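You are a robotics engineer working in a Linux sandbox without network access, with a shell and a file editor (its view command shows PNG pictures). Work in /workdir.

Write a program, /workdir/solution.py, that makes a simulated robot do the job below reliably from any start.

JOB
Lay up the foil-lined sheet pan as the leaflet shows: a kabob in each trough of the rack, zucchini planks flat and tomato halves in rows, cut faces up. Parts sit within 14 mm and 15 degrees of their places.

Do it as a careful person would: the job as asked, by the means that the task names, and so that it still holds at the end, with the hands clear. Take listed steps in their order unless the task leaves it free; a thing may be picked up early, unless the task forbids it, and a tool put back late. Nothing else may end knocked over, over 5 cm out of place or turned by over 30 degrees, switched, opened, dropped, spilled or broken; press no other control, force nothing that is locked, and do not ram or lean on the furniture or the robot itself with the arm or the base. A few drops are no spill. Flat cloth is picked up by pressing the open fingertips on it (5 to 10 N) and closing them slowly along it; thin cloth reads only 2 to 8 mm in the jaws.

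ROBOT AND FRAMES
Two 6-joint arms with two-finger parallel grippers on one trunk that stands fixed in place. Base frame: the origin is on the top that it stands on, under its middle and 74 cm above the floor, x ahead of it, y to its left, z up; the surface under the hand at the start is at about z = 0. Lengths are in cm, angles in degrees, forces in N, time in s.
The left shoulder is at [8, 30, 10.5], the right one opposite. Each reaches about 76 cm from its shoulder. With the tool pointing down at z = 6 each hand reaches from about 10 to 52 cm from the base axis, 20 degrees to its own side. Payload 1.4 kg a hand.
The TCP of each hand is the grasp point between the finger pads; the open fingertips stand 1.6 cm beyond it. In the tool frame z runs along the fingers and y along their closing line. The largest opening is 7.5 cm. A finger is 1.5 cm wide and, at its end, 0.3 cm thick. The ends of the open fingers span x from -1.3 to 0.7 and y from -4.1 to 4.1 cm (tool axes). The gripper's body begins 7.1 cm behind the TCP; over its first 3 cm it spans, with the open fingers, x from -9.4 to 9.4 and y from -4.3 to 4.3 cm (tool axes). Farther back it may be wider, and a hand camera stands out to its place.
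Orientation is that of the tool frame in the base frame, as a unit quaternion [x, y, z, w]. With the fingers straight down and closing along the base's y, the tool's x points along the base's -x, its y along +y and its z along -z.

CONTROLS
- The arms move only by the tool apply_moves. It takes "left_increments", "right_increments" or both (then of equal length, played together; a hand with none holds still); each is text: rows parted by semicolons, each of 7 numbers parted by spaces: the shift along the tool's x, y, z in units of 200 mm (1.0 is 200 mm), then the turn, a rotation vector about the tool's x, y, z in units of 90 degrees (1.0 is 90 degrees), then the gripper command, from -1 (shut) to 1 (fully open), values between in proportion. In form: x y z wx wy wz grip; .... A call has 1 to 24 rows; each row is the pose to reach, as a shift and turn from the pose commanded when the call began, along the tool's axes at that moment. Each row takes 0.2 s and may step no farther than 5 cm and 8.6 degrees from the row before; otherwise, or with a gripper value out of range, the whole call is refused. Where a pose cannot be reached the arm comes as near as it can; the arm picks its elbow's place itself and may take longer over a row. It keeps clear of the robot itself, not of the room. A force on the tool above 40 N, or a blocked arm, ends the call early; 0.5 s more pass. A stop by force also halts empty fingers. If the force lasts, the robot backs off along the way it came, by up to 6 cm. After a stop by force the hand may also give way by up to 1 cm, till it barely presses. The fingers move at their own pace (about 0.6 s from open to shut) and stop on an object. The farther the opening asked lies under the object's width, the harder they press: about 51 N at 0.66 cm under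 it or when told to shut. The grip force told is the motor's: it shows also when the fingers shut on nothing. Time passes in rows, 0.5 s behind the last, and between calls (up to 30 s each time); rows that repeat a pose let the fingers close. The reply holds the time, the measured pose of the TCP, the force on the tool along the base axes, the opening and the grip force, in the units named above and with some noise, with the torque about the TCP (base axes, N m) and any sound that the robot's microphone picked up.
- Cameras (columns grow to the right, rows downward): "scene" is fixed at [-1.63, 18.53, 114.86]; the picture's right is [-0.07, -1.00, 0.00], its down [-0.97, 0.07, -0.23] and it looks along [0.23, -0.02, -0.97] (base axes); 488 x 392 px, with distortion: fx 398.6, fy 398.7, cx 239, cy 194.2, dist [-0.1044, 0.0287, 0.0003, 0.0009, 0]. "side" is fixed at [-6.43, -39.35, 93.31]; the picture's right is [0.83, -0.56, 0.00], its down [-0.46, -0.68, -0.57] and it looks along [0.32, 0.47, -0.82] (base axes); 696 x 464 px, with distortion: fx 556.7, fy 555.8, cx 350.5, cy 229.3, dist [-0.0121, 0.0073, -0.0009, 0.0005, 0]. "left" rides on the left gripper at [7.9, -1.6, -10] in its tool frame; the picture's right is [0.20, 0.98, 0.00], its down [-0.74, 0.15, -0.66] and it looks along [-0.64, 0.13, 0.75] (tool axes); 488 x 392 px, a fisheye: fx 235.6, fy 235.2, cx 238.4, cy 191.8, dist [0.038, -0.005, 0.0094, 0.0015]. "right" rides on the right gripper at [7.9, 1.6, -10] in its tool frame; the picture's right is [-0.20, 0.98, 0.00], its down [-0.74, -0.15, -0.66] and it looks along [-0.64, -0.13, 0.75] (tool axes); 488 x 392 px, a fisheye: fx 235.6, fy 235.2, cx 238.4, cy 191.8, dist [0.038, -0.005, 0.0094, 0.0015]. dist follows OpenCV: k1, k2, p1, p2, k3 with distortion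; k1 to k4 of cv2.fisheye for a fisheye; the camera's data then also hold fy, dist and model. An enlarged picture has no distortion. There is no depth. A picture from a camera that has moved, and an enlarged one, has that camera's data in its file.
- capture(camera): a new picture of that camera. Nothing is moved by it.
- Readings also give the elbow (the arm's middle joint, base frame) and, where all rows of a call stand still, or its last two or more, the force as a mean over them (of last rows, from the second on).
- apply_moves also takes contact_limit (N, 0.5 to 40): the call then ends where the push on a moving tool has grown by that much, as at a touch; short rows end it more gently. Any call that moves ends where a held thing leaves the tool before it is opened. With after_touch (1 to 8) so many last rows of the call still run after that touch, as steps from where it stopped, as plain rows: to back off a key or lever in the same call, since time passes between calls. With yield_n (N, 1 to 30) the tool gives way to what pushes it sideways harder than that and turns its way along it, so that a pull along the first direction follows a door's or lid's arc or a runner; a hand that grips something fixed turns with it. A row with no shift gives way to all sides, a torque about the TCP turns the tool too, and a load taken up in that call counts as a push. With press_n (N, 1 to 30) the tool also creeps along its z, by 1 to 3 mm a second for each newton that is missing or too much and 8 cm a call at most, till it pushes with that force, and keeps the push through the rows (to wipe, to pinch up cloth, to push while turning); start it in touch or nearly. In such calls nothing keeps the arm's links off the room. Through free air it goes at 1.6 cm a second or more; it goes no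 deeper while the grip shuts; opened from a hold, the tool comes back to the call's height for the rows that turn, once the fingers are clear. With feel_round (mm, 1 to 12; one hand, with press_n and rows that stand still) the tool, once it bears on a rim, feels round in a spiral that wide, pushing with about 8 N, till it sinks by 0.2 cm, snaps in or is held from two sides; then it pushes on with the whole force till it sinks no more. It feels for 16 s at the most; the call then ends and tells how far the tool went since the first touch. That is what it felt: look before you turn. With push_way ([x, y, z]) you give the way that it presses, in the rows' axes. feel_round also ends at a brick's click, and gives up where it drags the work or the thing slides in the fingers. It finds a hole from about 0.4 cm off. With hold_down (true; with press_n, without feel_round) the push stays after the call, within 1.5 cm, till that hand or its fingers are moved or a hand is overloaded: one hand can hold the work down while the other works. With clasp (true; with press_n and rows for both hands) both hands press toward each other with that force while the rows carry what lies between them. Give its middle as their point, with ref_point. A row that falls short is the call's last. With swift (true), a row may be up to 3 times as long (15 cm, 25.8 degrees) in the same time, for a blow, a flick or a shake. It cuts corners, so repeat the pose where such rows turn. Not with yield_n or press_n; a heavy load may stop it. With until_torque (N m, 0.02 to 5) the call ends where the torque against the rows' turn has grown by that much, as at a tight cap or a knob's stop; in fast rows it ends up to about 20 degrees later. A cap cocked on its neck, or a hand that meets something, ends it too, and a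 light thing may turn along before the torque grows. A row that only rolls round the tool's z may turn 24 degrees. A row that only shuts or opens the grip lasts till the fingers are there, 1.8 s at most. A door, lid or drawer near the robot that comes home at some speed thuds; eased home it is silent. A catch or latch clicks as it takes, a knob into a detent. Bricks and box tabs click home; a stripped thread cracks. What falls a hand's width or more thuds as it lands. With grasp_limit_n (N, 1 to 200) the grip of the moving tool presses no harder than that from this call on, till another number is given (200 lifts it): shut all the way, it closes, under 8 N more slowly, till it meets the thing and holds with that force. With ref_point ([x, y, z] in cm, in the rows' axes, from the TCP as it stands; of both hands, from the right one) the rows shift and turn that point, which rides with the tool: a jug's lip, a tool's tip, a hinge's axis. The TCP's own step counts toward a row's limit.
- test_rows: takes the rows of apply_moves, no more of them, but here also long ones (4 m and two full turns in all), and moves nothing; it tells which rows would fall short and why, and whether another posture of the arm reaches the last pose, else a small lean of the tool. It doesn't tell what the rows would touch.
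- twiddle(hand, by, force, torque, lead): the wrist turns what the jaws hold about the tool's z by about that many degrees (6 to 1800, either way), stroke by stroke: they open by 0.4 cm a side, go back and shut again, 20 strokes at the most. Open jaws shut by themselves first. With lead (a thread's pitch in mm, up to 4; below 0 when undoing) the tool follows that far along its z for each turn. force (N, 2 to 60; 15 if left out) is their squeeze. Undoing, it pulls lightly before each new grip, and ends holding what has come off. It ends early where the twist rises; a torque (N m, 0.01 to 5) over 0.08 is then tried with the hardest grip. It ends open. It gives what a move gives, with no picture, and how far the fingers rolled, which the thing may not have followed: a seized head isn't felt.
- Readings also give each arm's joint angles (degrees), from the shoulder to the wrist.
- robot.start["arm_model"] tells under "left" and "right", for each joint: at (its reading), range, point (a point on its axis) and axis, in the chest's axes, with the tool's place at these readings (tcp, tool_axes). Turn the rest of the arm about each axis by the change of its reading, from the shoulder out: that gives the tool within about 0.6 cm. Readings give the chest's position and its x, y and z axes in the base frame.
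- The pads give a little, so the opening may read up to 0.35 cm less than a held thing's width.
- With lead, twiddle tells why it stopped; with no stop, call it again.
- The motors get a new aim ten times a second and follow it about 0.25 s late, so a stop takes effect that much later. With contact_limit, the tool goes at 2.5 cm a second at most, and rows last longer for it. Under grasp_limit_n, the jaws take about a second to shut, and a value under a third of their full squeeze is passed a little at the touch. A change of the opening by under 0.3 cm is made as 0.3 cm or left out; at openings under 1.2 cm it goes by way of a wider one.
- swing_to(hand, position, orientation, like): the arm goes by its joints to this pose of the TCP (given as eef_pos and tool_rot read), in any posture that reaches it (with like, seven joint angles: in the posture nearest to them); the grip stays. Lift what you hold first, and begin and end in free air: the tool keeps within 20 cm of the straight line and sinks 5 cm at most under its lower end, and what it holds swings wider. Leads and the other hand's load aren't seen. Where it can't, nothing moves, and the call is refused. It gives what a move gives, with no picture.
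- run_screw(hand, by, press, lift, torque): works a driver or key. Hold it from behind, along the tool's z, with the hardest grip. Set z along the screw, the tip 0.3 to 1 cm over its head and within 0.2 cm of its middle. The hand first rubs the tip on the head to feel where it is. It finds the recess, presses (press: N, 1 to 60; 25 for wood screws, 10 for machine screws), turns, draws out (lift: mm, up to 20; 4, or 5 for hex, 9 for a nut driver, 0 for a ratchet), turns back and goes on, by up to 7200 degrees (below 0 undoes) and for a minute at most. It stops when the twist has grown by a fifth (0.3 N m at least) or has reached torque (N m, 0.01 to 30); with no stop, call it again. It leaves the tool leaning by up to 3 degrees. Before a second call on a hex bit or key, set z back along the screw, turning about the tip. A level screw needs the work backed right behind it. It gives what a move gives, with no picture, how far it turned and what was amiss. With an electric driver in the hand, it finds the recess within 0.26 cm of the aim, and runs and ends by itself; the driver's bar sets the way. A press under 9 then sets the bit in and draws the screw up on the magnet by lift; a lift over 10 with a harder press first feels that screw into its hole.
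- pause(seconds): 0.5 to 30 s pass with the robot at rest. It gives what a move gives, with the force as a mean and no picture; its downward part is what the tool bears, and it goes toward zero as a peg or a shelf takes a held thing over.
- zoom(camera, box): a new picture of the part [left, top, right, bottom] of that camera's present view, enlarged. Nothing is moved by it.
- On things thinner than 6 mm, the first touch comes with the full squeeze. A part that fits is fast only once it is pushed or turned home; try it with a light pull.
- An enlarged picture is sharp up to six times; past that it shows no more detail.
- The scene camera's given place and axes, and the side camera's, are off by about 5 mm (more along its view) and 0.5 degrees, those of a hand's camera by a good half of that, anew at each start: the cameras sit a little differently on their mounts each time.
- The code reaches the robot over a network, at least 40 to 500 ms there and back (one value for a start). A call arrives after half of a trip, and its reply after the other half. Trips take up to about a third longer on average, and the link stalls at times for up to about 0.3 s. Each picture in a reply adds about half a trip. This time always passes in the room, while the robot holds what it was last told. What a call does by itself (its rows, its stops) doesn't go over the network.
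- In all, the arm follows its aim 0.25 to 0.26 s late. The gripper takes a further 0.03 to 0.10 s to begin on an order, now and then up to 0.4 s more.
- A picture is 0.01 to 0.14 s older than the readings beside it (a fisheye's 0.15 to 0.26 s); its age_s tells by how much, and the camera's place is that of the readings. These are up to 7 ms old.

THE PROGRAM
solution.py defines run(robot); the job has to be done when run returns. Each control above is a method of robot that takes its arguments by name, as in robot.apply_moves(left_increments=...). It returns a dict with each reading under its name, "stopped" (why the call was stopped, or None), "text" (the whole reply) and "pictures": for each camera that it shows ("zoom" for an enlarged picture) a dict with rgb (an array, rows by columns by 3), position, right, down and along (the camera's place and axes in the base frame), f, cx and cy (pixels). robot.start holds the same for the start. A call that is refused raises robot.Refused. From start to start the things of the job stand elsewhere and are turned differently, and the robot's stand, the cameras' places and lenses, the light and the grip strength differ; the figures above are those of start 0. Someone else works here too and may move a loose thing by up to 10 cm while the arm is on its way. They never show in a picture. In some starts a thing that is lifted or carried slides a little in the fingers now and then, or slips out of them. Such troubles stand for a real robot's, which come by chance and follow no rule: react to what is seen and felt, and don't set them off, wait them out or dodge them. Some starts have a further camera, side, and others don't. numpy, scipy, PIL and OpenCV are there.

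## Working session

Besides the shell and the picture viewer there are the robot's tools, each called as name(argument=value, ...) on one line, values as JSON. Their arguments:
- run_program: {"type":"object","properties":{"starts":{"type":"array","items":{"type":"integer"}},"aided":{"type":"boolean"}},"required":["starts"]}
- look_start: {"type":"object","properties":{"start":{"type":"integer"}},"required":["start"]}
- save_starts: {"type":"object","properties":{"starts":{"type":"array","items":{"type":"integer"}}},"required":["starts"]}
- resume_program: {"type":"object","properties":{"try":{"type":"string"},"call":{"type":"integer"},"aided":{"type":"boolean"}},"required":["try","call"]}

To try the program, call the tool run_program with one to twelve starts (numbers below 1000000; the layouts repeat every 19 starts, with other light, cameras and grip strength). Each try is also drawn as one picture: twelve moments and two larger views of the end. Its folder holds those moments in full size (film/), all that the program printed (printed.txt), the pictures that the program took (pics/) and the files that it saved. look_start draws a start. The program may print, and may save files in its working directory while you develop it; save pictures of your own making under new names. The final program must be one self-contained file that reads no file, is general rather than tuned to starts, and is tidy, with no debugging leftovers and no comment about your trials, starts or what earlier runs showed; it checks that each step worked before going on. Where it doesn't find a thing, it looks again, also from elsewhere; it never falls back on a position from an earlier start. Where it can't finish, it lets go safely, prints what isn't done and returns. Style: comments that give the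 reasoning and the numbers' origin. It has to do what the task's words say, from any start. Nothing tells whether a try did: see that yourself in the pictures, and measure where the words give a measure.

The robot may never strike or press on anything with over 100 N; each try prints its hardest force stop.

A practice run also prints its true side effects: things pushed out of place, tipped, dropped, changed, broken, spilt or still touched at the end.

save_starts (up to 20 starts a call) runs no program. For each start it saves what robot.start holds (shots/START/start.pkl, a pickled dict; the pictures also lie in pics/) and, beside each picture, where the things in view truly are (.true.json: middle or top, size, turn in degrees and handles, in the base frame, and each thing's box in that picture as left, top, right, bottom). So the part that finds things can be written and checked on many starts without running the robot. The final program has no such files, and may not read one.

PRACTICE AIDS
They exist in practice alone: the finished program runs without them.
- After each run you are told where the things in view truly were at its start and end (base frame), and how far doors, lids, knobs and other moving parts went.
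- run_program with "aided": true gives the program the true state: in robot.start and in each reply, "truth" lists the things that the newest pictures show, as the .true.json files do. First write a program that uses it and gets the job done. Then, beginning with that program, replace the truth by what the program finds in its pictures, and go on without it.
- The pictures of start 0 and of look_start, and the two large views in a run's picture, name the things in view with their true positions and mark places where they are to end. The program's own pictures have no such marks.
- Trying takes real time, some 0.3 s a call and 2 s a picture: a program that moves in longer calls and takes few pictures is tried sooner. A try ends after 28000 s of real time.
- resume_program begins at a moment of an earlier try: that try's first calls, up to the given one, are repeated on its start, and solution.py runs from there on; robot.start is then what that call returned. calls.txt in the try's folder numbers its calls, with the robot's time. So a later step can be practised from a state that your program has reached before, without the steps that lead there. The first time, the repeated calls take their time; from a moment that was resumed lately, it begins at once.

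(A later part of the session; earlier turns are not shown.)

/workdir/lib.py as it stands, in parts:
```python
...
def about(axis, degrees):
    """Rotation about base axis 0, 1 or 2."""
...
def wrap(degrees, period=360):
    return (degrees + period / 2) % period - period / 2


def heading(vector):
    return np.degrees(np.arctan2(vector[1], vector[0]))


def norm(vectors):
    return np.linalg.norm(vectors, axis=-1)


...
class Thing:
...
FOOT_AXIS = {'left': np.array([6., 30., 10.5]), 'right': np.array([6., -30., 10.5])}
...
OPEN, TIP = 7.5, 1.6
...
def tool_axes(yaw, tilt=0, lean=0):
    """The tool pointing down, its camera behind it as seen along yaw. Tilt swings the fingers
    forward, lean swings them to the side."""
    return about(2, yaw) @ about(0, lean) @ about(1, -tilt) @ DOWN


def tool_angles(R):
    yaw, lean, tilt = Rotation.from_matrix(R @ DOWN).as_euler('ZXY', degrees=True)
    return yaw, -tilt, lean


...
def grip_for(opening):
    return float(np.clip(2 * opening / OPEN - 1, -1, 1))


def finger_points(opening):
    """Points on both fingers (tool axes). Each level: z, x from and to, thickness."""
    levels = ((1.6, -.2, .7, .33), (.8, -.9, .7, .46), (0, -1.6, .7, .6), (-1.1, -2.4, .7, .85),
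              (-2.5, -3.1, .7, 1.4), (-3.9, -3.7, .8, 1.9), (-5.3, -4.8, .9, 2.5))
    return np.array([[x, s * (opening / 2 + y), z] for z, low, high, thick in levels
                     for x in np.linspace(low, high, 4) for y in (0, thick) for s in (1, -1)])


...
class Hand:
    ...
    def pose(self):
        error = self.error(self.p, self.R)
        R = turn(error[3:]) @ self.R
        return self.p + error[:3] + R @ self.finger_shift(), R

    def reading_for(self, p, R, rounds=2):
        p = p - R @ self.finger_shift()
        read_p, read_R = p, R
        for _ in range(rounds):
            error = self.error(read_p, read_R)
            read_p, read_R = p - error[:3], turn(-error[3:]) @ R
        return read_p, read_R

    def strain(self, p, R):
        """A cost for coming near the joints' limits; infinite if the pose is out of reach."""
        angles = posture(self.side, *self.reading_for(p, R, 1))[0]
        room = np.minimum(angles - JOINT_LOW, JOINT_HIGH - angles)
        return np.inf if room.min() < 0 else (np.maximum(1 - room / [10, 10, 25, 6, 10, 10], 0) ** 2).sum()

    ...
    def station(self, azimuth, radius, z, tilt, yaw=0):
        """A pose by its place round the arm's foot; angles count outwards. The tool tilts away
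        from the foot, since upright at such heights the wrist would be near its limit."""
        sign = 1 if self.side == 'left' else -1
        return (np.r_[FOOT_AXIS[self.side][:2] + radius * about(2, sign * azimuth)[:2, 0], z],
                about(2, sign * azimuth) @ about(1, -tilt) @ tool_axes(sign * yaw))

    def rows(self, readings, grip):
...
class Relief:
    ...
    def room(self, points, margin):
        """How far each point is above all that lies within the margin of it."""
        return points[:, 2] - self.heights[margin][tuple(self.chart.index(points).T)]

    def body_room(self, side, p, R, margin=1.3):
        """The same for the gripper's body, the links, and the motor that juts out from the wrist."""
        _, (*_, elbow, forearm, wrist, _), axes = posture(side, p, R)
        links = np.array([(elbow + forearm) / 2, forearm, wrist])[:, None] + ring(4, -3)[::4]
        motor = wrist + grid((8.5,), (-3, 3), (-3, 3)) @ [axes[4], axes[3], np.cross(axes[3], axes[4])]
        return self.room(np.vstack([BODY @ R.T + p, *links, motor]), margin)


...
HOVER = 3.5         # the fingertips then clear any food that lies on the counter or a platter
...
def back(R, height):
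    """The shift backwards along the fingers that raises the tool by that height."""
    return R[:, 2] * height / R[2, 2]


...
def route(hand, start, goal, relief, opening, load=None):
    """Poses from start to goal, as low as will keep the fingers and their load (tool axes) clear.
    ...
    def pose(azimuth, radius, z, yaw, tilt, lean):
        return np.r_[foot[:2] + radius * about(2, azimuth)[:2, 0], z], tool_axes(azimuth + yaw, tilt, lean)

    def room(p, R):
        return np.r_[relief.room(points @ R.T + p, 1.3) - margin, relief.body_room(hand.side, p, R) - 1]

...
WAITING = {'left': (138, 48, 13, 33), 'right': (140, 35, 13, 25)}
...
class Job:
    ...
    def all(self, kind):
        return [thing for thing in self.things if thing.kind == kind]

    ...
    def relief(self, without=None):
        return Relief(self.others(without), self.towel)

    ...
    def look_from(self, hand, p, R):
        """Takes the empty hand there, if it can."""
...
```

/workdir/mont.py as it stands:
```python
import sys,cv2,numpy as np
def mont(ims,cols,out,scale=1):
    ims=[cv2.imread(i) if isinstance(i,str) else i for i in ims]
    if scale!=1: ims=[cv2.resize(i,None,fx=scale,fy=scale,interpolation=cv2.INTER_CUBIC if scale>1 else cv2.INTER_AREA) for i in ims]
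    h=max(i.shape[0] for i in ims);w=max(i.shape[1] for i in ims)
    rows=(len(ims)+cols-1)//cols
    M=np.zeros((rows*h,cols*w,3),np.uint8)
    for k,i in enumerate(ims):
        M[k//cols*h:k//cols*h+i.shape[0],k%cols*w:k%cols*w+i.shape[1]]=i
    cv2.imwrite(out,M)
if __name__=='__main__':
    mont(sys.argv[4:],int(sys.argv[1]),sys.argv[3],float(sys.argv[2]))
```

```bash
cd /workdir; ls runs/058_start55 | head -30; tail -n 70 runs/058_start55/log.txt | cut -c1-260
```

```text
011_survey.jpg
014_loc.jpg
016_loc.jpg
018_loc.jpg
020_loc.jpg
025_loc.jpg
027_loc.jpg
029_loc.jpg
031_loc.jpg
040_survey.jpg
045_loc.jpg
045_seen.jpg
052_seen.jpg
056_loc.jpg
056_seen.jpg
072_survey.jpg
077_loc.jpg
077_seen.jpg
084_seen.jpg
088_loc.jpg
088_seen.jpg
105_survey.jpg
110_loc.jpg
110_seen.jpg
117_seen.jpg
121_loc.jpg
121_seen.jpg
138_survey.jpg
143_loc.jpg
143_seen.jpg
1146 578 rack [28.3  5.5  1.7] 84.95 match 2.66 truth [([28.7, 5.9, 1.7], -95.0)]
1146 578 survey kab(21.2 6.1 84) kab(30.6 5.4 85) kab(25.9 5.8 85) kab(35.3 5.0 85) lea(44.5 1.4 4) pan(27.5 -3.2 -4) pla(20.1 -6.5 86) pla(24.9 -6.8 86) pla(34.6 -7.7 85) pla(29.6 -7.1 86) pla(26.4 27.8 90) pla(29.2 -33.2 90) rac(28.3 5.5 84) tom(33.2 -15.1 0
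1146 578 SEARCH tomato
1168 588 survey kab(21.2 6.1 84) kab(30.6 5.4 85) kab(25.9 5.8 85) kab(35.3 5.0 85) lea(44.5 1.4 4) pan(27.5 -3.2 -4) pla(20.1 -6.5 86) pla(24.9 -6.8 86) pla(34.6 -7.7 85) pla(29.6 -7.1 86) pla(26.4 27.8 90) pla(29.2 -33.2 90) rac(28.3 5.5 84) tom(33.2 -15.1 0
1188 593   TEXT right hand would fall short: row 10, 11, 12, 13, 14 (row 10: the arm would meet the robot's body; short by 5.5 cm and 12.0 degrees; another posture of the arm reaches the last pose)
1188 594   TEXT right hand would fall short: row 10, 11 (row 10: the arm would meet the robot's body; short by 5.5 cm and 12.0 degrees; no clear posture reaches the last pose from here)
1188 594   doubtful [ -1.8  -16.46   1.15] [10.   0.   0.   0.   1.2] [12. 10.  0.] False 2.43
1188 595   TEXT right hand would fall short: row 10, 11, 12, 13, 14, 15, 16, 17, 18, 19, 20, 21, 22, 23 (row 10: the arm would meet the robot's body; short by 3.1 cm and 19.0 degrees; another posture of the arm reach
1188 596   TEXT right hand would fall short: row 10, 11 (row 10: the arm would meet the robot's body; short by 3.1 cm and 19.0 degrees; no clear posture reaches the last pose from here; it does with the tool turned b
1188 596   doubtful [ -1.8  -16.46   1.15] [25.   0.   0.   0.   1.2] [-168.   25.    0.] False 3.61
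1188 597   TEXT right hand would fall short: row 10, 11, 12, 13 (row 10: the arm would meet the robot's body; short by 2.3 cm and 6.0 degrees; another posture of the arm reaches the last pose)
1188 598   TEXT right hand would fall short: row 10, 11 (row 10: the arm would meet the robot's body; short by 2.3 cm and 6.0 degrees; no clear posture reaches the last pose from here)
1188 598   doubtful [ -1.8  -16.46   1.15] [18.   0.   0.   0.   1.2] [60. 18.  0.] False 2.96
1188 599   TEXT right hand would fall short: row 10, 11, 12 (row 10: the arm would meet the robot's body; short by 1.0 cm and 3.0 degrees; another posture of the arm reaches the last pose)
1188 600   TEXT right hand would fall short: row 10, 11 (row 10: the arm would meet the robot's body; short by 1.0 cm and 3.0 degrees; another posture of the arm reaches the last pose)
1188 600   doubtful [ -1.8  -16.46   1.15] [25.   0.   0.   0.   1.2] [168.  25.   0.] False 4.05
1188 601   TEXT right hand would fall short: row 10, 11, 12 (row 10: the arm would meet the robot's body; short by 5.8 cm and 15.0 degrees; another posture of the arm reaches the last pose)
1188 602   TEXT right hand would fall short: row 10, 11 (row 10: the arm would meet the robot's body; short by 5.8 cm and 15.0 degrees; no clear posture reaches the last pose from here; it does with the tool turned b
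1188 602   doubtful [ -1.8  -16.46   1.15] [25.   0.   0.   0.   1.2] [36. 25.  0.] False 4.16
1188 602 MOVE tomato [ -1.8  -16.46   1.15] 0.03 -> [ 20.19 -14.47   1.55] right [10.   0.   0.   0.   1.2] lean 0.0 skew 0 6.6 0.11 0.11
1267 606   wide [-0.11 -0.21 -0.22  0.45 -0.09  0.22] -0.27 against -0.55
1267 606   locate right m [-0.15 -0.17 -0.14 -0.04 -0.13 -0.08] score -0.55 sd 0.21
1267 606   seen tomato [ -2.   -16.64   1.07] m [-0.2  -0.18 -0.08  0.02  0.29  0.33] support 0.89
1271 608   TEXT right hand out of reach, approached as far as the arm can: row 2 (row 2: the arm would meet the robot's body; short by 0.6 cm and 0.0 degrees)
1272 609   TEXT right hand out of reach, approached as far as the arm can: row 1 (row 1: the arm would meet the robot's body; short by 0.6 cm and 0.0 degrees)
1273 610   TEXT right hand out of reach, approached as far as the arm can: row 1 (row 1: the arm would meet the robot's body; short by 0.5 cm and 0.0 degrees)
1273 610   at [-0.09  0.06  0.46] F [-1.1, 0.1, 0.1]
1274 611   TEXT right hand out of reach, approached as far as the arm can: row 1 (row 1: the arm would meet the robot's body; short by 0.4 cm and 0.0 degrees)
1275 612   TEXT right hand out of reach, approached as far as the arm can: row 1 (row 1: the arm would meet the robot's body; short by 0.4 cm and 0.0 degrees)
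1276 613   TEXT right hand out of reach, approached as far as the arm can: row 1 (row 1: the arm would meet the robot's body; short by 0.4 cm and 0.0 degrees)
1280 616 opened 7.3
1293 628 rack [28.26  5.46  1.81] 84.7 match 2.67 truth [([28.7, 5.9, 1.7], -95.0)]
1293 628 survey kab(21.2 6.0 84) kab(25.9 5.7 85) kab(30.6 5.4 85) kab(35.3 5.0 85) kab(-9.3 73.7 111 q0.42) lea(44.5 1.4 4) pan(27.5 -3.2 -4) pla(20.1 -6.5 86) pla(24.9 -6.8 86) pla(34.6 -7.7 86) pla(29.6 -7.1 86) pla(26.3 27.8 90) pla(29.2 -33.2 90) rac(28.3
1293 628 SEARCH tomato
1314 638 survey kab(21.2 6.0 84) kab(25.9 5.7 85) kab(30.6 5.4 85) kab(35.3 5.0 85) kab(-9.3 73.7 111 q0.42) lea(44.5 1.4 4) pan(27.5 -3.2 -4) pla(20.1 -6.5 86) pla(24.9 -6.8 86) pla(34.6 -7.7 86) pla(29.6 -7.1 86) pla(26.3 27.8 90) pla(29.2 -33.2 90) rac(28.3
1375 650 survey kab(21.2 6.0 84) kab(25.9 5.7 85) kab(30.6 5.4 85) kab(35.3 5.0 85) kab(-9.3 73.7 111 q0.42) lea(44.5 1.4 4) pan(27.5 -3.2 -4) pla(20.1 -6.5 86) pla(24.9 -6.8 86) pla(34.6 -7.7 86) pla(29.6 -7.1 86) pla(26.3 27.8 90) pla(29.2 -33.2 90) rac(28.3
1394 654   locate left m [ 0.09  0.19 -0.09 -0.5  -0.14  0.24] score 174.78 sd 0.22
1394 654 survey kab(21.2 6.0 84) kab(25.9 5.7 85) kab(30.6 5.4 85) kab(35.3 5.0 85) kab(-9.3 73.7 111 q0.42) lea(44.5 1.4 4) pan(27.5 -3.2 -4) pla(20.1 -6.5 86) pla(24.9 -6.8 86) pla(34.6 -7.7 86) pla(29.6 -7.1 86) pla(26.3 27.8 90) pla(29.2 -33.2 90) rac(28.3
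1401 656   locate left m [-0.08 -0.14  0.   -1.02 -0.04 -0.05] score 190.96 sd 0.2
1401 656 survey kab(21.2 6.0 84) kab(25.9 5.7 85) kab(30.6 5.4 85) kab(35.3 5.0 85) kab(-9.3 73.7 111 q0.42) lea(44.5 1.4 4) pan(27.5 -3.2 -4) pla(20.1 -6.5 86) pla(24.9 -6.8 86) pla(34.6 -7.7 86) pla(29.6 -7.1 86) pla(26.3 27.8 90) pla(29.2 -33.2 90) rac(28.3
1405 658   locate left m [ 0.01  0.16 -0.14  0.19  0.25  0.4 ] score 186.29 sd 0.2
1405 658 survey kab(21.2 6.0 84) kab(25.9 5.7 85) kab(30.6 5.4 85) kab(35.3 5.0 85) kab(-9.3 73.7 111 q0.42) lea(44.5 1.4 4) pan(27.5 -3.2 -4) pla(20.1 -6.5 86) pla(24.9 -6.8 86) pla(34.6 -7.7 86) pla(29.6 -7.1 86) pla(26.3 27.8 90) pla(29.2 -33.2 90) rac(28.3
1411 660   locate left m [ 0.07 -0.05  0.02 -0.39 -0.35  0.12] score 189.83 sd 0.19
1411 660 survey kab(21.2 6.0 84) kab(25.9 5.7 85) kab(30.6 5.4 85) kab(35.3 5.0 85) kab(-9.3 73.7 111 q0.42) lea(44.5 1.4 4) pan(27.5 -3.2 -4) pla(20.1 -6.5 86) pla(24.9 -6.8 86) pla(34.6 -7.7 86) pla(29.6 -7.1 86) pla(26.3 27.8 90) pla(29.2 -33.2 90) rac(28.3
1416 662   locate left m [-0.06  0.24  0.05  0.14  0.45  0.07] score 46.75 sd 0.21
1416 662 survey kab(21.2 6.0 84) kab(25.9 5.7 85) kab(30.6 5.4 85) kab(35.3 5.0 85) kab(-9.3 73.7 111 q0.42) lea(44.5 1.4 4) pan(27.5 -3.2 -4) pla(20.1 -6.5 86) pla(24.9 -6.8 86) pla(34.6 -7.7 86) pla(29.6 -7.1 86) pla(26.3 27.8 90) pla(29.2 -33.2 90) rac(28.3
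1422 664   wide [ 0.11  0.19  0.14  0.05 -0.31  0.36] 17.41 against 15.3
1422 664   locate left m [ 0.1   0.11  0.1   0.16 -0.42  0.28] score 15.3 sd 0.2
1422 664 survey kab(21.2 6.0 84) kab(25.9 5.7 85) kab(30.6 5.4 85) kab(35.3 5.0 85) kab(-9.3 73.7 111 q0.42) lea(44.5 1.4 4) pan(27.5 -3.2 -4) pla(20.1 -6.5 86) pla(24.9 -6.8 86) pla(34.6 -7.7 86) pla(29.6 -7.1 86) pla(26.3 27.8 90) pla(29.2 -33.2 90) rac(28.3
1426 666   wide [-0.17  0.22  0.05 -0.3   0.24  0.  ] 21.79 against 20.44
1426 666   locate left m [-0.1   0.11  0.02 -0.06  0.11 -0.15] score 20.44 sd 0.22
1426 666 survey kab(21.2 6.0 84) kab(25.9 5.7 85) kab(30.6 5.4 85) kab(35.3 5.0 85) kab(-9.3 73.7 111 q0.42) lea(44.5 1.4 4) pan(27.5 -3.2 -4) pla(20.1 -6.5 86) pla(24.9 -6.8 86) pla(34.6 -7.7 86) pla(29.6 -7.1 86) pla(26.3 27.8 90) pla(29.2 -33.2 90) rac(28.3
1432 668   wide [ 0.09  0.04 -0.03 -0.   -0.27 -0.28] -15.53 against -16.03
1432 668   locate left m [ 0.01  0.   -0.01 -0.01 -0.04 -0.04] score -16.03 sd 0.22
1432 668 survey kab(21.2 6.0 84) kab(25.9 5.7 85) kab(30.6 5.4 85) kab(35.3 5.0 85) kab(-9.3 73.7 111 q0.42) kab(6.9 75.2 7 q0.43) lea(44.5 1.4 4) pan(27.5 -3.2 -4) pla(20.1 -6.5 86) pla(24.9 -6.8 86) pla(34.6 -7.7 86) pla(29.6 -7.1 86) pla(26.3 27.8 90) pla(2
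1452 673   locate right m [-0.14  0.15 -0.06  0.01 -0.41  0.28] score 191.69 sd 0.21
1452 673 survey kab(21.2 6.0 84) kab(25.9 5.7 85) kab(30.6 5.4 85) kab(35.3 5.0 85) kab(-9.3 73.7 111 q0.42) kab(6.9 75.2 7 q0.43) lea(44.5 1.4 4) pan(27.5 -3.2 -4) pla(20.1 -6.5 86) pla(24.9 -6.8 86) pla(34.6 -7.7 86) pla(29.6 -7.1 86) pla(26.3 27.8 90) pla(2
1458 675   locate right m [-0.09  0.13  0.04 -0.13 -0.29 -0.02] score 191.1 sd 0.19
1458 675 survey kab(21.2 6.0 84) kab(25.9 5.7 85) kab(30.6 5.4 85) kab(35.3 5.0 85) kab(-9.3 73.7 111 q0.42) kab(6.9 75.2 7 q0.43) lea(44.5 1.4 4) pan(27.5 -3.2 -4) pla(20.1 -6.5 86) pla(24.9 -6.8 86) pla(34.6 -7.7 86) pla(29.6 -7.1 86) pla(26.3 27.8 90) pla(2
1463 677   locate right m [-0.07 -0.08 -0.09 -0.06 -0.58 -0.11] score 216.97 sd 0.19
1463 677 survey kab(21.2 6.0 84) kab(25.9 5.7 85) kab(30.6 5.4 85) kab(35.3 5.0 85) kab(-9.3 73.7 111 q0.42) kab(6.9 75.2 7 q0.43) lea(44.5 1.4 4) pan(27.5 -3.2 -4) pla(20.1 -6.5 86) pla(24.9 -6.8 86) pla(34.6 -7.7 86) pla(29.6 -7.1 86) pla(26.3 27.8 90) pla(2
1469 679   locate right m [-0.06  0.05  0.13 -0.16 -0.22 -0.1 ] score 197.19 sd 0.18
1469 679 survey kab(21.2 6.0 84) kab(25.9 5.7 85) kab(30.6 5.4 85) kab(35.3 5.0 85) kab(-9.3 73.7 111 q0.42) kab(6.9 75.2 7 q0.43) lea(44.5 1.4 4) pan(27.5 -3.2 -4) pla(20.1 -6.5 86) pla(24.9 -6.8 86) pla(34.6 -7.7 86) pla(29.6 -7.1 86) pla(26.3 27.8 90) pla(2
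1474 681   locate right m [-0.08 -0.09  0.12 -0.18 -0.18  0.18] score 54.44 sd 0.19
1474 681 survey kab(21.2 6.0 84) kab(25.9 5.7 85) kab(30.6 5.4 85) kab(35.3 5.0 85) kab(-9.3 73.7 111 q0.42) kab(6.9 75.2 7 q0.43) lea(44.5 1.4 4) pan(27.5 -3.2 -4) pla(20.1 -6.5 86) pla(24.9 -6.8 86) pla(34.6 -7.7 86) pla(29.6 -7.1 86) pla(26.3 27.8 90) pla(2
1480 683   wide [-0.04 -0.16  0.34  0.32  0.09 -0.11] 24.24 against 21.44
1480 683   locate right m [ 0.03 -0.08  0.13 -0.   -0.2  -0.06] score 21.44 sd 0.18
1480 683 survey kab(21.2 6.0 84) kab(25.9 5.7 85) kab(30.6 5.4 85) kab(35.3 5.0 85) kab(-9.3 73.7 111 q0.42) kab(6.9 75.2 7 q0.43) lea(44.5 1.4 4) pan(27.5 -3.2 -4) pla(20.1 -6.5 86) pla(24.9 -6.8 86) pla(34.6 -7.7 86) pla(29.6 -7.1 86) pla(26.3 27.8 90) pla(2
1484 685   locate right m [-0.15 -0.12  0.08 -0.2   0.07 -0.07] score 31.17 sd 0.19
1484 685 survey kab(21.2 6.0 84) kab(25.9 5.7 85) kab(30.6 5.4 85) kab(35.3 5.0 85) kab(-9.3 73.7 111 q0.42) kab(6.9 75.2 7 q0.43) lea(44.5 1.4 4) pan(27.5 -3.2 -4) pla(20.1 -6.5 86) pla(24.9 -6.8 86) pla(34.6 -7.7 86) pla(29.6 -7.1 86) pla(26.3 27.8 90) pla(2
```

View /workdir/shots/17/pics/000_scene.png

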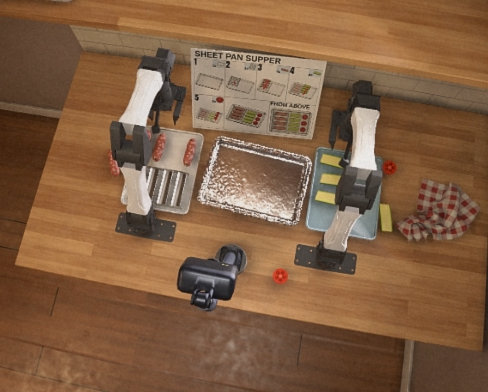

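```bash
cd /workdir; ls runs | grep -E "start(17|36|55|74)$"; for r in runs/*_start17 runs/*_start36 runs/*_start55; do echo == $r; grep -E "MOVE tomato|doubtful|short" $r/log.txt | cut -c1-220 | tail -n 14; done; cat runs/058_start55/calls.txt | sed -n 575,612p | cut -c1-150
```

```text
036_start17
037_start17
038_start17
039_start17
040_start17
041_start17
042_start17
043_start17
044_start17
045_start17
058_start55
== runs/036_start17
3107 1733   TEXT right hand would fall short: row 10, 11, 12, 13, 14, 15, 16, 17, 18, 19, 20 (row 10: the arm would meet the robot's body; short by 4.0 cm and 70.0 degrees; another posture of the arm reaches the last 
3107 1733   doubtful [ -2.11 -17.83   1.15] [25.   0.   0.   0.   1.2]
3107 1734   TEXT right hand would fall short: row 10, 11 (row 10: the arm would meet the robot's body; short by 2.4 cm and 6.0 degrees; another posture of the arm reaches the last pose)
3107 1734   doubtful [ -2.11 -17.83   1.15] [18.   0.   0.   0.   1.2]
3107 1735   TEXT right hand would fall short: row 11 (row 11: the arm would meet the robot's body; short by 2.2 cm and 0.0 degrees; another posture of the arm reaches the last pose)
3107 1735   doubtful [ -2.11 -17.83   1.15] [10.   0.   0.   0.   1.2]
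3107 1736   TEXT right hand would fall short: row 11 (row 11: the arm would meet the robot's body; short by 2.4 cm and 0.0 degrees; another posture of the arm reaches the last pose)
3107 1736   doubtful [ -2.11 -17.83   1.15] [18.   0.   0.   0.   0.9]
3107 1737   TEXT right hand would fall short: row 11 (row 11: the arm would meet the robot's body; short by 2.0 cm and 0.0 degrees; another posture of the arm reaches the last pose)
3107 1737   doubtful [ -2.11 -17.83   1.15] [10.   0.   0.   0.   0.9]
3107 1737 MOVE tomato [ -2.11 -17.83   1.15] 0.05 -> [ 20.79 -15.91   1.55] right [25.   0.   0.   0.   1.2] lean 0.0 skew 0 6.6 0.7 0.69
3140 1743   TEXT right hand out of reach, approached as far as the arm can: row 1 (row 1: the arm would meet the robot's body; short by 1.2 cm and 0.0 degrees)
3141 1744   TEXT right hand out of reach, approached as far as the arm can: row 1 (row 1: the arm would meet the robot's body; short by 1.3 cm and 0.0 degrees)
3142 1745   TEXT right hand out of reach, approached as far as the arm can: row 1 (row 1: the arm would meet the robot's body; short by 1.2 cm and 0.0 degrees)
== runs/037_start17
== runs/038_start17
== runs/039_start17
== runs/040_start17
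== runs/041_start17
== runs/042_start17
== runs/043_start17
== runs/044_start17
== runs/045_start17
 689 371 MOVE tomato [ 53.08 -33.08   1.15] 0.01 -> [ 33.74 -16.97   1.55] right [10.   0.   0.   0.   1.2] lean 0.0 skew 0 6.6 0.11 0.11
 747 405   TEXT right hand would fall short: row 10, 11, 12, 13, 14, 15 (row 10: the arm would meet the robot's body; short by 4.7 cm and 53.0 degrees; another posture of the arm reaches the last pose)
 747 406   TEXT right hand would fall short: row 10, 11 (row 10: the arm would meet the robot's body; short by 4.7 cm and 53.0 degrees; no clear posture reaches the last pose from here; it does with the tool turned b
 747 406   doubtful [ -2.1  -17.82   1.15] [10.   0.   0.   0.   1.2] [-156.   10.    0.] False 3.17
 747 407   TEXT right hand would fall short: row 10, 11 (row 10: the arm would meet the robot's body; short by 4.0 cm and 9.0 degrees; another posture of the arm reaches the last pose)
 747 408   TEXT right hand would fall short: row 10, 11 (row 10: the arm would meet the robot's body; short by 4.0 cm and 9.0 degrees; no clear posture reaches the last pose from here; it does with the tool turned by
 747 408   doubtful [ -2.1  -17.82   1.15] [0.  0.  0.  0.  1.2] [12. -0.  0.] False 2.96
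 747 409 MOVE tomato [ 40.66 -48.92   1.26] -0.3 -> [ 27.26 -16.44   1.55] right [0.  0.  0.  0.  1.2] lean 0.0 skew 0 6.6 0.0 0.0
 823 443 MOVE tomato [ -2.12 -17.87   1.15] 0.04 -> [ 20.79 -15.91   1.55] right [10.   0.   0.   0.   1.2] lean 0.0 skew 0 6.6 0.5 0.11
== runs/*_start36
== runs/058_start55
1188 598   doubtful [ -1.8  -16.46   1.15] [18.   0.   0.   0.   1.2] [60. 18.  0.] False 2.96
1188 599   TEXT right hand would fall short: row 10, 11, 12 (row 10: the arm would meet the robot's body; short by 1.0 cm and 3.0 degrees; another posture of the arm reaches the last pose)
1188 600   TEXT right hand would fall short: row 10, 11 (row 10: the arm would meet the robot's body; short by 1.0 cm and 3.0 degrees; another posture of the arm reaches the last pose)
1188 600   doubtful [ -1.8  -16.46   1.15] [25.   0.   0.   0.   1.2] [168.  25.   0.] False 4.05
1188 601   TEXT right hand would fall short: row 10, 11, 12 (row 10: the arm would meet the robot's body; short by 5.8 cm and 15.0 degrees; another posture of the arm reaches the last pose)
1188 602   TEXT right hand would fall short: row 10, 11 (row 10: the arm would meet the robot's body; short by 5.8 cm and 15.0 degrees; no clear posture reaches the last pose from here; it does with the tool turned b
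1188 602   doubtful [ -1.8  -16.46   1.15] [25.   0.   0.   0.   1.2] [36. 25.  0.] False 4.16
1188 602 MOVE tomato [ -1.8  -16.46   1.15] 0.03 -> [ 20.19 -14.47   1.55] right [10.   0.   0.   0.   1.2] lean 0.0 skew 0 6.6 0.11 0.11
1271 608   TEXT right hand out of reach, approached as far as the arm can: row 2 (row 2: the arm would meet the robot's body; short by 0.6 cm and 0.0 degrees)
1272 609   TEXT right hand out of reach, approached as far as the arm can: row 1 (row 1: the arm would meet the robot's body; short by 0.6 cm and 0.0 degrees)
1273 610   TEXT right hand out of reach, approached as far as the arm can: row 1 (row 1: the arm would meet the robot's body; short by 0.5 cm and 0.0 degrees)
1274 611   TEXT right hand out of reach, approached as far as the arm can: row 1 (row 1: the arm would meet the robot's body; short by 0.4 cm and 0.0 degrees)
1275 612   TEXT right hand out of reach, approached as far as the arm can: row 1 (row 1: the arm would meet the robot's body; short by 0.4 cm and 0.0 degrees)
1276 613   TEXT right hand out of reach, approached as far as the arm can: row 1 (row 1: the arm would meet the robot's body; short by 0.4 cm and 0.0 degrees)
575 1147.7 s zoom
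576 1148.1 s zoom
577 1148.6 s zoom
578 1149.4 s zoom
579 1156.6 s apply_moves
580 1159.2 s apply_moves
581 1165.3 s apply_moves
582 1168.1 s apply_moves
583 1168.3 s zoom
584 1168.8 s zoom
585 1169.2 s zoom
586 1169.7 s zoom
587 1170.1 s zoom
588 1170.5 s zoom
589 1177.4 s apply_moves
590 1180.0 s apply_moves
591 1186.0 s apply_moves
592 1188.8 s apply_moves
593 1193.9 s test_rows
594 1194.2 s test_rows
595 1206.9 s test_rows
596 1207.2 s test_rows
597 1214.7 s test_rows
598 1215.0 s test_rows
599 1228.6 s test_rows
600 1228.9 s test_rows
601 1243.2 s test_rows
602 1243.4 s test_rows
603 1259.2 s apply_moves
604 1265.1 s apply_moves
605 1267.7 s apply_moves
606 1268.0 s capture
607 1269.8 s apply_moves
608 1271.1 s apply_moves
609 1272.2 s apply_moves
610 1273.2 s apply_moves
611 1274.1 s apply_moves
612 1275.1 s apply_movesgrep: runs/*_start36/log.txt: No such file or directory
```

```bash
cd /workdir; cat dev.py | head -60; cat sub.py; ls *.py | tr '\n' ' '
```

```text
import pickle,glob,os,time
import lib
from lib import *
from mont import mont
np.set_printoptions(suppress=True,linewidth=170,precision=2)
def kind_of(n):
    for k in('tomato','plank','rack','kabob','platter','pan','leaflet','towel'):
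        if k in n: return k
def true_things(T):
    out=[]
    for t in T:
        k=kind_of(t['name'])
        if k in(None,'towel'): continue
        R=about(2,t['yaw']);p=np.array(t['centre'],float)
        if k=='leaflet': R=about(2,t['yaw']+90);p=p-9*R[:,0];p[2]=0
        out.append(Thing(k,p,R))
    return out
def draw(view,things,im=None,col=(255,0,255)):
    im=view.rgb[...,::-1].copy() if im is None else im
    for t in things:
        for u in view.project(t.outline(view.P)[0]):
            if abs(u).max()<3000: cv2.circle(im,(int(u[0]*8),int(u[1]*8)),5,col,-1,cv2.LINE_AA,3)
    return im
import json
def load_view(path):
    d=json.load(open(path[:-4]+'.json'));d['rgb']=cv2.imread(path)[...,::-1].copy();return View(d)
def sub(f,a,b):
    f='/workdir/src/'+[n for n in __import__('os').listdir('/workdir/src') if n.startswith(f)][0]
    s=open(f).read();assert s.count(a)==1,(f,a,s.count(a));open(f,'w').write(s.replace(a,b))
def between(f,a,b,new):
    f='/workdir/src/'+[n for n in __import__('os').listdir('/workdir/src') if n.startswith(f)][0]
    s=open(f).read();assert s.count(a)==1,(f,a,s.count(a));i=s.index(a);j=s.index(b,i) if b else len(s);open(f,'w').write(s[:i]+new+s[j:])
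```

```bash
cd /workdir; cat src/p3*.py
```

```text
# ---------------------------------------------------------------- finding things

class Chart:
    """A raster over the counter as far as the arms reach; rows run along x, columns along y."""
    LOW, HIGH = np.array([-16., -76.]), np.array([80., 88.])

    def __init__(self, cell, low=LOW, high=HIGH):
        self.cell, self.low = cell, np.array(low, float)
        self.shape = tuple(np.ceil((np.array(high) - self.low) / cell).astype(int))

    def place(self, index):
        return self.low + np.array(index) * self.cell

    def index(self, points):
        return np.clip(np.round((points[..., :2] - self.low) / self.cell).astype(int), 0, np.array(self.shape) - 1)

    def points(self, z):
        return np.dstack([self.place(np.indices(self.shape).transpose(1, 2, 0)), np.full(self.shape, z)])

    def paint(self, points):
        mask = np.zeros(self.shape, np.uint8)
        corners = np.round((points[:, 1::-1] - self.low[::-1]) / self.cell * 8).astype(np.int32)
        cv2.fillConvexPoly(mask, cv2.convexHull(corners), 1, shift=3)
        return mask > 0

    def disc(self, radius):
        n = int(radius / self.cell + .5)
        return cv2.getStructuringElement(cv2.MORPH_ELLIPSE, (2 * n + 1, 2 * n + 1))

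    def mosaic(self, views, names, z):
        """The views' maps laid on the plane at height z, each cell from the view it is deepest in,
        and which cells are seen at all."""
        points, depth = self.points(z), np.zeros(self.shape)
        out = {name: np.zeros(self.shape, np.float32) for name in names}
        for view in views:
            uv = view.project(points)
            margin = view.margin(uv) * (sample(view.free, uv) > .99)
            take = margin > depth
            depth[take] = margin[take]
            for name in names:
                out[name][take] = sample(view.maps[name], uv)[take]
        return out, depth > 0

    def match(self, image, pattern, radius, yaws):
        """Best score and yaw per cell for a pattern (x, y -> weights) that is turned through the yaws."""
        n = int(radius / self.cell)
        x, y = np.mgrid[-n:n + 1, -n:n + 1] * self.cell
        best, best_yaw = np.full(self.shape, -9, np.float32), np.zeros(self.shape)
        for yaw in yaws:
            c, s = np.cos(np.radians(yaw)), np.sin(np.radians(yaw))
            score = cv2.filter2D(image, -1, pattern(c * x + s * y, c * y - s * x).astype(np.float32),
                                 borderType=cv2.BORDER_CONSTANT)
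            best_yaw[score > best] = yaw
            best = np.maximum(best, score)
        return best, best_yaw

    def peaks(self, score, yaws, least, apart, most):
        score = score.copy()
        for _ in range(most):
            i = np.unravel_index(score.argmax(), self.shape)
            if score[i] < least:
                return
            yield self.place(i), yaws[i]
            cv2.circle(score, (int(i[1]), int(i[0])), int(apart / self.cell), -9, -1)


def box_pattern(a, b, radius, inner, outer, weight=1.):
    """A rounded box: the mean over a band inside its edge, less that over a band outside."""
    def pattern(x, y):
        x, y = np.abs(x) - a + radius, np.abs(y) - b + radius
        d = np.hypot(np.maximum(x, 0), np.maximum(y, 0)) + np.minimum(np.maximum(x, y), 0) - radius
        inside, outside = (d > inner[0]) & (d < inner[1]), (d > outer[0]) & (d < outer[1])
        return inside / inside.sum() - weight * outside / outside.sum()
    return pattern


def leaflet_pattern(x, y):
    """The foot of the card: pale above its front edge, wood before it and beside its corners."""
    inside = (x > .3) & (x < 2) & (np.abs(y) < 20.5)
    before = (x < -.3) & (x > -2) & (np.abs(y) < 20.5)
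    beside = (x > -.3) & (x < 2) & (np.abs(y) > 21.8) & (np.abs(y) < 25)
    return inside / inside.sum() - .7 * before / before.sum() - .3 * beside / beside.sum()


def clearest(views, thing):
    """The view that holds the thing deepest inside its frame."""
    return max(views, key=lambda view: np.sort(view.margin(view.project(thing.hull())))[len(HULL[thing.kind]) // 8])


def settle(views, thing, shift=.6, degrees=5):
    """The thing, slid and turned on its support to suit the picture, and its outline's support."""
    view = clearest(views, thing)
    cov = spread([shift, shift, .01], [.01, .01, degrees])
    thing = thing.moved(fit(view, [thing], thing.p, cov, (5, 4, 3, 2, 1.5))[0], thing.p)
    support, seen = view.support(thing)
    return thing, support * min(1, seen / .6)


def find_fixtures(views):
    """The pan by its glittering rim; the platters and the leaflet as large pale shapes on the wood."""
    chart = Chart(.5)
    maps = chart.mosaic(views, ['pale', 'foil', 'glitter'], 1.5)[0]
    maps['foil'] = (maps['foil'] + maps['glitter']) / 2                 # a platter is pale too
    found = []
    for kind, pattern, radius, yaws, count in (
            ('pan', box_pattern(12.3, 17.2, 1.8, (-1.6, -.2), (.4, 1.8)), 24, range(-44, 45, 3), 1),
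            ('platter', box_pattern(11.5, 14.5, 1.8, (-1.8, -.3), (.3, 1.8)), 21, range(0, 180, 3), 2),
            ('leaflet', leaflet_pattern, 26, range(-20, 21, 2), 1)):
        score, best_yaw = chart.match(maps[COLOUR[kind]], pattern, radius, yaws)
        for other in found:
            score[norm(chart.points(0)[..., :2] - other.p[:2]) < 13] = 0
            if other.kind == 'pan':
                # The platters stand beside the pan and the leaflet behind it. The pale wall,
                # farther back, would pass for either.
                behind = chart.points(0)[..., 0] - other.p[0]
                score[(behind > 17) if kind == 'platter' else (np.abs(behind - 20) > 14)] = 0
        for xy, yaw in chart.peaks(score, best_yaw, .35, 18, count):
            found.append(settle(views, Thing(kind, [*xy, HALF_HEIGHT[kind]], about(2, yaw)), .8, 2)[0])
    return found


def floor_at(things, points):
    """Height of what a thing would rest on: the counter, a platter, the pan or their rims."""
    z = np.zeros(points.shape[:-1])
    for thing in things:
        if thing.kind in TRAYS:
            a, b, floor, rim, slope = TRAYS[thing.kind]
            q = np.abs(thing.local(points))
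            inside = np.minimum(a - q[..., 0], b - q[..., 1])
            z = np.maximum(z, (inside > 0) * (floor + (rim - floor) * (1 - ramp(inside, *slope))))
    return z


SLOPES = grid(*[np.linspace(-.4, .4, 41)] * 2)


def rest(things, kind, xy, yaw):
    """A thing of that kind lying there, as low as it can: tilted where an edge holds up one end."""
    thing = Thing(kind, [*xy, 0], about(2, yaw))
    under = UNDERSIDE[kind]
    points = under @ thing.R.T + thing.p
    z = floor_at(things, points)
    for rack in things:
        if rack.kind == 'rack' and kind != 'rack':
            x, y, _ = np.abs(rack.local(points)).T
            top = np.where(np.abs(y[:, None] - ROWS).min(1) < .8, TROUGH_Z, RIM_Z - .1)
            z = np.where((x < 6.3) & (y < 8.7), rack.p[2] + np.where(x > 5.85, 1.3, top), z)
    slopes = SLOPES if np.ptp(z) > .02 else np.zeros((1, 2))
    heights = (z - under[:, 2] - slopes @ under[:, :2].T).max(1)
    best = (heights + .3 * norm(slopes)).argmin()       # in doubt, level
    return Thing(kind, [*xy, heights[best]], thing.R @ turn([slopes[best, 1], -slopes[best, 0], 0]))


def rack_cues(light, red, high_light, high_red, cell):
    """Maps of the signs that the rack's middle is at a cell, its troughs running down the rows.

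    Bright streaks in the troughs are straight edges just like the rims, and stronger. So it also
    counts that the troughs are streaked and smooth (or hold kabobs) and the gaps between them are
    not, and that the end plates end where they should.
    """
    def cells(length):
        return int(length / cell) | 1

    def slope(image):
        return cv2.Sobel(image, -1, 1, 0, ksize=1) / cell

    def soften(strength, half):
        return strength / (strength + half)

    def mean_at(image, rows, columns, width=0):
        image = cv2.blur(image, (cells(width), 1))
        return np.mean([np.roll(image, (-round(r / cell), -round(c / cell)), (0, 1)) for r in rows for c in columns], 0)

    straight = np.abs(cv2.blur(slope(light), (1, cells(10))))
    sharp = cv2.dilate(np.maximum(straight - cv2.blur(straight, (cells(.7), 1)), 0), np.ones((1, cells(.25))))
    rough = cv2.blur(soften(np.abs(cv2.GaussianBlur(slope(light.T).T, (0, 0), .1 / cell)), .2) * (1 - red), (1, cells(9)))
    plates = soften(cv2.dilate(np.abs(cv2.blur(slope(high_light.T).T, (cells(2.2), 1))), np.ones((cells(.4), 1))), .4)
    streaks = np.maximum(soften(straight, .4), cv2.blur(high_red, (1, cells(9))))
    gaps = (-9.4, -4.72, 0, 4.72, 9.4)
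    return np.array([mean_at(soften(sharp, .2), [0], np.r_[ROWS - RIM_HALF, ROWS + RIM_HALF]),
                     mean_at(streaks, [0], ROWS, 2.8), mean_at(streaks, [0], gaps, 1.1),
                     mean_at(rough, [0], ROWS, 2.5), mean_at(rough, [0], gaps, 1.3),
                     mean_at(plates, (-6.05, 6.05), (-8.2, -4.7, 0, 4.7, 8.2)),
                     mean_at(plates, (-6.05, 6.05), (-10.9, 10.9))])


RACK_WEIGHTS = np.array([1, 1, -1, -2, 1.5, 1, -.5], np.float32)


def find_rack(views, fixtures, chart, yaws, expected=None):
    """The rack within the chart, and how well it matches. In doubt it is where it is expected."""
    # At the height of the troughs' rims, and at that of the kabobs and the end plates' upper edges.
    maps = [image for z in (2.05, 3.05) for image in chart.mosaic(views, ['light', 'red'], z)[0].values()]
    size = int(np.hypot(*chart.shape))
    found = []
    for yaw in yaws:
        M = cv2.getRotationMatrix2D((chart.shape[1] / 2, chart.shape[0] / 2), -yaw, 1)
        M[:, 2] += (size - np.array(chart.shape[::-1])) / 2
        turned = [cv2.warpAffine(image, M, (size, size), borderMode=cv2.BORDER_REPLICATE) for image in maps]
        score = np.tensordot(RACK_WEIGHTS, rack_cues(*turned, chart.cell), 1)
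        if expected is not None:
            away = norm(np.indices(score.shape).T - M @ [*chart.index(expected.p)[::-1], 1]) * chart.cell
            score += .25 * np.exp(-(away / .55) ** 2 - ((yaw - expected.yaw) / 2.5) ** 2)
        _, best, _, at = cv2.minMaxLoc(score)
        found.append((best, chart.place((cv2.invertAffineTransform(M) @ [*at, 1])[::-1]), yaw))
    best, xy, yaw = max(found, key=lambda item: item[0])
    return settle(views, rest(fixtures, 'rack', xy, yaw), .15, 1)[0], best


def find_food(views, fixtures, credible):
    """Every credible kabob, plank and tomato in sight, and the points that the red-checked towel covers.

    A plank is found by its cut face: seen at a slant, a row of whole planks is one green patch.
    """
    chart = Chart(.25)
    for card in fixtures:
        if card.kind == 'leaflet':                      # it hides things, and its drawings have the food's colours
            views = [view.masked(card.hull()) for view in views]
    maps, seen = chart.mosaic(views, ['red', 'flesh'], 2.)
    candidates = []
    for kind, shape, pattern, yaws in (
            ('tomato', 'tomato', box_pattern(2.4, 2.4, 2.4, (-9, -.4), (.5, 1.1), .7), [0]),
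            ('kabob', 'kabob', box_pattern(5.2, 1.55, 1.55, (-9, -.3), (.4, 1.), .7), range(0, 180, 10)),
            ('plank', 'face', box_pattern(4.5, 1.75, .3, (-9, -.3), (.3, .9), .7), range(0, 180, 10))):
        image = maps[COLOUR[shape]]
        for xy, yaw in chart.peaks(*chart.match(image, pattern, 7, yaws), .3, 3.2, 14):
            if norm(xy - views[0].P[:2]) > 2 * views[0].P[2]:           # seen too flatly to be trusted
                continue
            thing = rest(fixtures, kind, xy, yaw)
            thing, support = settle(views, Thing(shape, thing.p, thing.R))
            area = chart.paint(thing.p + (thing.hull() - thing.p) * .85)
            thing = rest(fixtures, kind, thing.p[:2], thing.yaw)
            thing.quality = support * image[area].sum() / max(seen[area].sum(), .4 * area.sum(), 1)
            candidates.append(thing)
    food, taken = [], np.zeros(chart.shape, bool)
    for thing in sorted(filter(credible, candidates), key=lambda thing: -thing.quality):
        area = chart.paint(thing.hull())
        if taken[area].mean() < .4:
            food.append(thing)
            taken |= area
    beside = cv2.dilate(taken.astype(np.uint8), chart.disc(2.5)) > 0
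    for pan in fixtures:
        if pan.kind == 'pan':                           # the foil mirrors what lies on it
            beside |= chart.paint(pan.hull())
    red = cv2.morphologyEx(((maps['red'] > .6) & ~beside).astype(np.uint8), cv2.MORPH_OPEN, chart.disc(.5))
    count, labels, stats, _ = cv2.connectedComponentsWithStats(cv2.morphologyEx(red, cv2.MORPH_CLOSE, chart.disc(2)))
    large = [i for i in range(1, count) if stats[i, cv2.CC_STAT_AREA] * chart.cell ** 2 > 60]
    return food, chart.points(0)[np.isin(labels, large) & ~beside]
```

```bash
cd /workdir; python3 build.py >/dev/null; cat build.py; cat > s1.py <<'E'
from dev import *
import sys
class FR:
    def __init__(s,st): s.start=st
    def test_rows(s,**k): return {}
def state(run,n,shot):
    REC=pickle.load(open(f'runs/{run}/rec.pkl','rb'))
    rec=[r for r in REC if r[0]<=n][-1]
    st=pickle.load(open(f'shots/{shot}/start.pkl','rb'));J=Job(FR(st))
    J.things=[Thing(*t) for t in rec[1]];J.towel=rec[2]
    for h,(c,fs) in zip(J.hands,rec[3]):
        h.causes=c;h.finger_shifts=[fs];h.p,h.R=h.reading_for(*h.station(*WAITING[h.side]))
    return J
if __name__=='__main__':
    J=state('058_start55',590,55)
    t=min(J.all('tomato'),key=lambda t:t.p[0]);print(t.p)
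    rel=J.relief(t);rel0=J.relief()
    for h in J.hands:
      for tilt in (0,-10,10,18,-20,25,-30,31):
        line=''
        for yaw in range(-180,180,12):
            R=tool_axes(yaw,tilt,0);centre=t.p+[0,0,.8]-.1*R[:,0];p=centre-(TIP-1.2)*R[:,2]
            if max(h.strain(p,R),h.strain(p+back(R,4.5),R))==np.inf: c='.'
            elif rel.body_room(h.side,p,R,.5).min()<.4: c='b'
            elif rel.room(finger_points(6.6)@R.T+p,.2).min()<.08: c='f'
            elif not route(h,h.pose(),(p+back(R,HOVER),R),rel0,6.6): c='r'
            else: c='O'
            line+=c
        print(h.side,'%4d'%tilt,line)
E
time python3 s1.py
```

```text
import glob,sys,re
parts=sorted(glob.glob('/workdir/src/p*.py'))
src=''.join(open(p).read() for p in parts)
clean=''.join(l for l in src.splitlines(True) if not l.rstrip().endswith('#D'))
open('/workdir/lib.py','w').write(src+'\ndef log(*a): pass\ndbg_rack=dbg_locate=dbg_seen=dbg_force=dbg_survey=log\n')
if sys.argv[1:]==['final']: open('/workdir/solution.py','w').write(clean)
elif len(sys.argv)>1: open('/workdir/solution.py','w').write(src+''.join('\n'+open(a).read() for a in sys.argv[1:]))
[ -1.8  -16.46   1.15]
left    0 bb..........bbbbb..........bbb
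left  -10 ..............bbb..........bbb
left   10 bbbbbbbbbbbbbbbbb...........bb
left   18 bbbbbbbbbbbbbbb..............b
left  -20 ..............bbb..........bbb
left   25 bbbbbbbbbbbbbbb...............
left  -30 ...............bb..........bb.
left   31 bbbbbbbbbbbbbb................
right    0 rrrrrO.........OOrbbbbbbbrrbrr
right  -10 rrr...........OOfbbbbbbbbrrrrr
right   10 rrrrO...........Orrrrrbbbbbbbr
right   18 OOrr.............rOOOObbbbbbbO
right  -20 r............bOOffbbbbbbbbrrrr
right   25 OOr...............OOOObbbbbbbO
right  -30 ............bbbbffObbbb.....rr
right   31 OO....................bbbbbbbO
real	0m49.778s
user	0m49.073s
sys	0m0.144s
```

```bash
cd /workdir; cat > s2.py <<'E'
import pickle,base64
from s1 import *
REC=pickle.load(open('runs/058_start55/rec.pkl','rb'));rec=[r for r in REC if r[0]<=590][-1]
blob=base64.b64encode(pickle.dumps((0,[(k,p.tolist(),R.tolist()) for k,p,R in rec[1]],rec[2][::5].tolist(),[(a.tolist(),b.tolist()) for a,b in rec[3]]))).decode()
open('probe.py','w').write('''
import base64
def _run(robot):
    rec=pickle.loads(base64.b64decode("%s"))
    J=Job(robot);J.things=[Thing(k,p,np.array(R)) for k,p,R in rec[1]];J.towel=np.array(rec[2])
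    for h,(c,fs) in zip(J.hands,rec[3]): h.causes=np.array(c);h.finger_shifts=[np.array(fs)]
    t=min(J.all('tomato'),key=lambda t:t.p[0]);h=J.hands[1];foot=FOOT_AXIS['right']
    J.look_from(h,*h.station(-20,25,13,10))
    def polar(p,R):
        az=heading(p-foot);yaw,tilt,lean=tool_angles(R)
        return np.array([az,norm((p-foot)[:2]),p[2],wrap(yaw-az),tilt,lean])
    def pose(az,r,z,yaw,tilt,lean): return np.r_[foot[:2]+r*about(2,az)[:2,0],z],tool_axes(az+yaw,tilt,lean)
    out={}
    for tilt in (0,-10,10,18,-20,25):
        line=''
        for yaw in range(-180,180,12):
            R=tool_axes(yaw,tilt,0);centre=t.p+[0,0,.8]-.1*R[:,0];p=centre-(TIP-1.2)*R[:,2]
            if max(h.strain(p,R),h.strain(p+back(R,4.5),R))==np.inf: line+='.';continue
            a=polar(*h.pose());b=polar(p+back(R,HOVER),R);m=np.r_[a[:3],b[3],a[4:]]
            poses=[pose(*(a+(m-a)*k/4)) for k in range(1,5)]+[pose(*(m+(b-m)*k/12)) for k in range(1,13)]+[(p,R)]
            r=robot.r.test_rows(**h.rows([h.reading_for(*q) for q in poses],grip_for(6.6)))
            txt=r['text'];out[tilt,yaw]=(txt,h.reading_for(p,R))
            line+='O' if 'short' not in txt else 'x' if '17' in txt.split('(')[0] else 'w'
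        print('%%4d'%%tilt,line)
    pickle.dump(out,open('scan.pkl','wb'))
'''%blob)
E
python3 s2.py && python3 build.py shim.py probe.py
```

```text
(no output)
```

resume_program(try="058_start55", call=592)

```text
start 55: the program ran to its end; ended at 1230 s after 112 calls; force stops 0; side effects: none; picture: runs/059_start55/film.png
truly, at the start (base frame, cm): foil-lined sheet pan middle [27.8, -2.9, 1.2], turned -4.0 degrees; kabob rack middle [20.1, 28.8, 1.7], turned 0.0 degrees; shaped beef kabob middle [34.4, 36.9, 1.9], turned 2.0 degrees; zucchini plank middle [22.8, -47.6, 0.9], turned -169.0 degrees; shaped beef kabob middle [33.8, 31.5, 1.9], turned -2.0 degrees; zucchini plank middle [26.1, -28.4, 1.3], turned -93.0 degrees; shaped beef kabob middle [25.8, 46.0, 1.5], turned -155.0 degrees; zucchini plank middle [32.7, -29.2, 1.3], turned -88.0 degrees; shaped beef kabob middle [33.9, 20.7, 1.9], turned -2.0 degrees; zucchini plank middle [39.3, -28.4, 1.3], turned -95.0 degrees; tomato half middle [-2.1, -16.3, 1.2], turned -170.0 degrees; tomato half middle [52.8, -31.3, 1.2], turned -137.0 degrees; tomato half middle [40.4, -47.2, 1.2], turned -157.0 degrees; vegetable platter middle [29.4, -33.5, 0.6], turned -90.0 degrees; meat platter middle [26.9, 28.8, 0.6], turned -90.0 degrees; leaflet middle [54.7, 1.7, 13.3], turned -86.0 degrees
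truly, at the end (base frame, cm): foil-lined sheet pan middle [27.8, -2.9, 1.2], turned -4.0 degrees; kabob rack middle [28.7, 5.9, 1.7], turned -95.0 degrees; shaped beef kabob middle [26.3, 6.1, 2.8], turned -95.0 degrees; zucchini plank middle [20.2, -6.2, 1.3], turned -94.0 degrees; shaped beef kabob middle [31.1, 5.7, 2.8], turned -95.0 degrees; zucchini plank middle [30.0, -6.9, 1.3], turned -94.0 degrees; shaped beef kabob middle [21.5, 6.5, 2.9], turned 85.0 degrees; zucchini plank middle [35.0, -7.6, 1.3], turned -95.0 degrees; shaped beef kabob middle [35.9, 5.3, 2.9], turned -95.0 degrees; zucchini plank middle [25.2, -6.6, 1.3], turned -94.0 degrees; tomato half middle [-2.1, -16.3, 1.2], turned -170.0 degrees; tomato half middle [33.5, -15.4, 1.6], turned -114.0 degrees; tomato half middle [26.9, -15.0, 1.6], turned -97.0 degrees; vegetable platter middle [29.4, -33.5, 0.6], turned -90.0 degrees; leaflet middle [54.7, 1.7, 13.3], turned -86.0 degrees; checked tea towel middle [25.6, -64.0, 1.8], its own corners [[22.6, -56.0, 0.1], [16.8, -61.8, 1.8], [32.5, -74.5, 0.1], [39.5, -59.7, 0.1]], 33% lying open
   0 OOxxxx.........xxxxxxxOOOxxxOO
 -10 xOx...........xxxxxxxxxxxxxxxx
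  10 Oxxxx...........xxxxxxxOxxxxOO
  18 Oxxx.............xxxxxxOxxxxxO
 -20 x............xxxxxxxxxxxxxxxxx
  25 xxx...............xxxxxxxxxxOx
```

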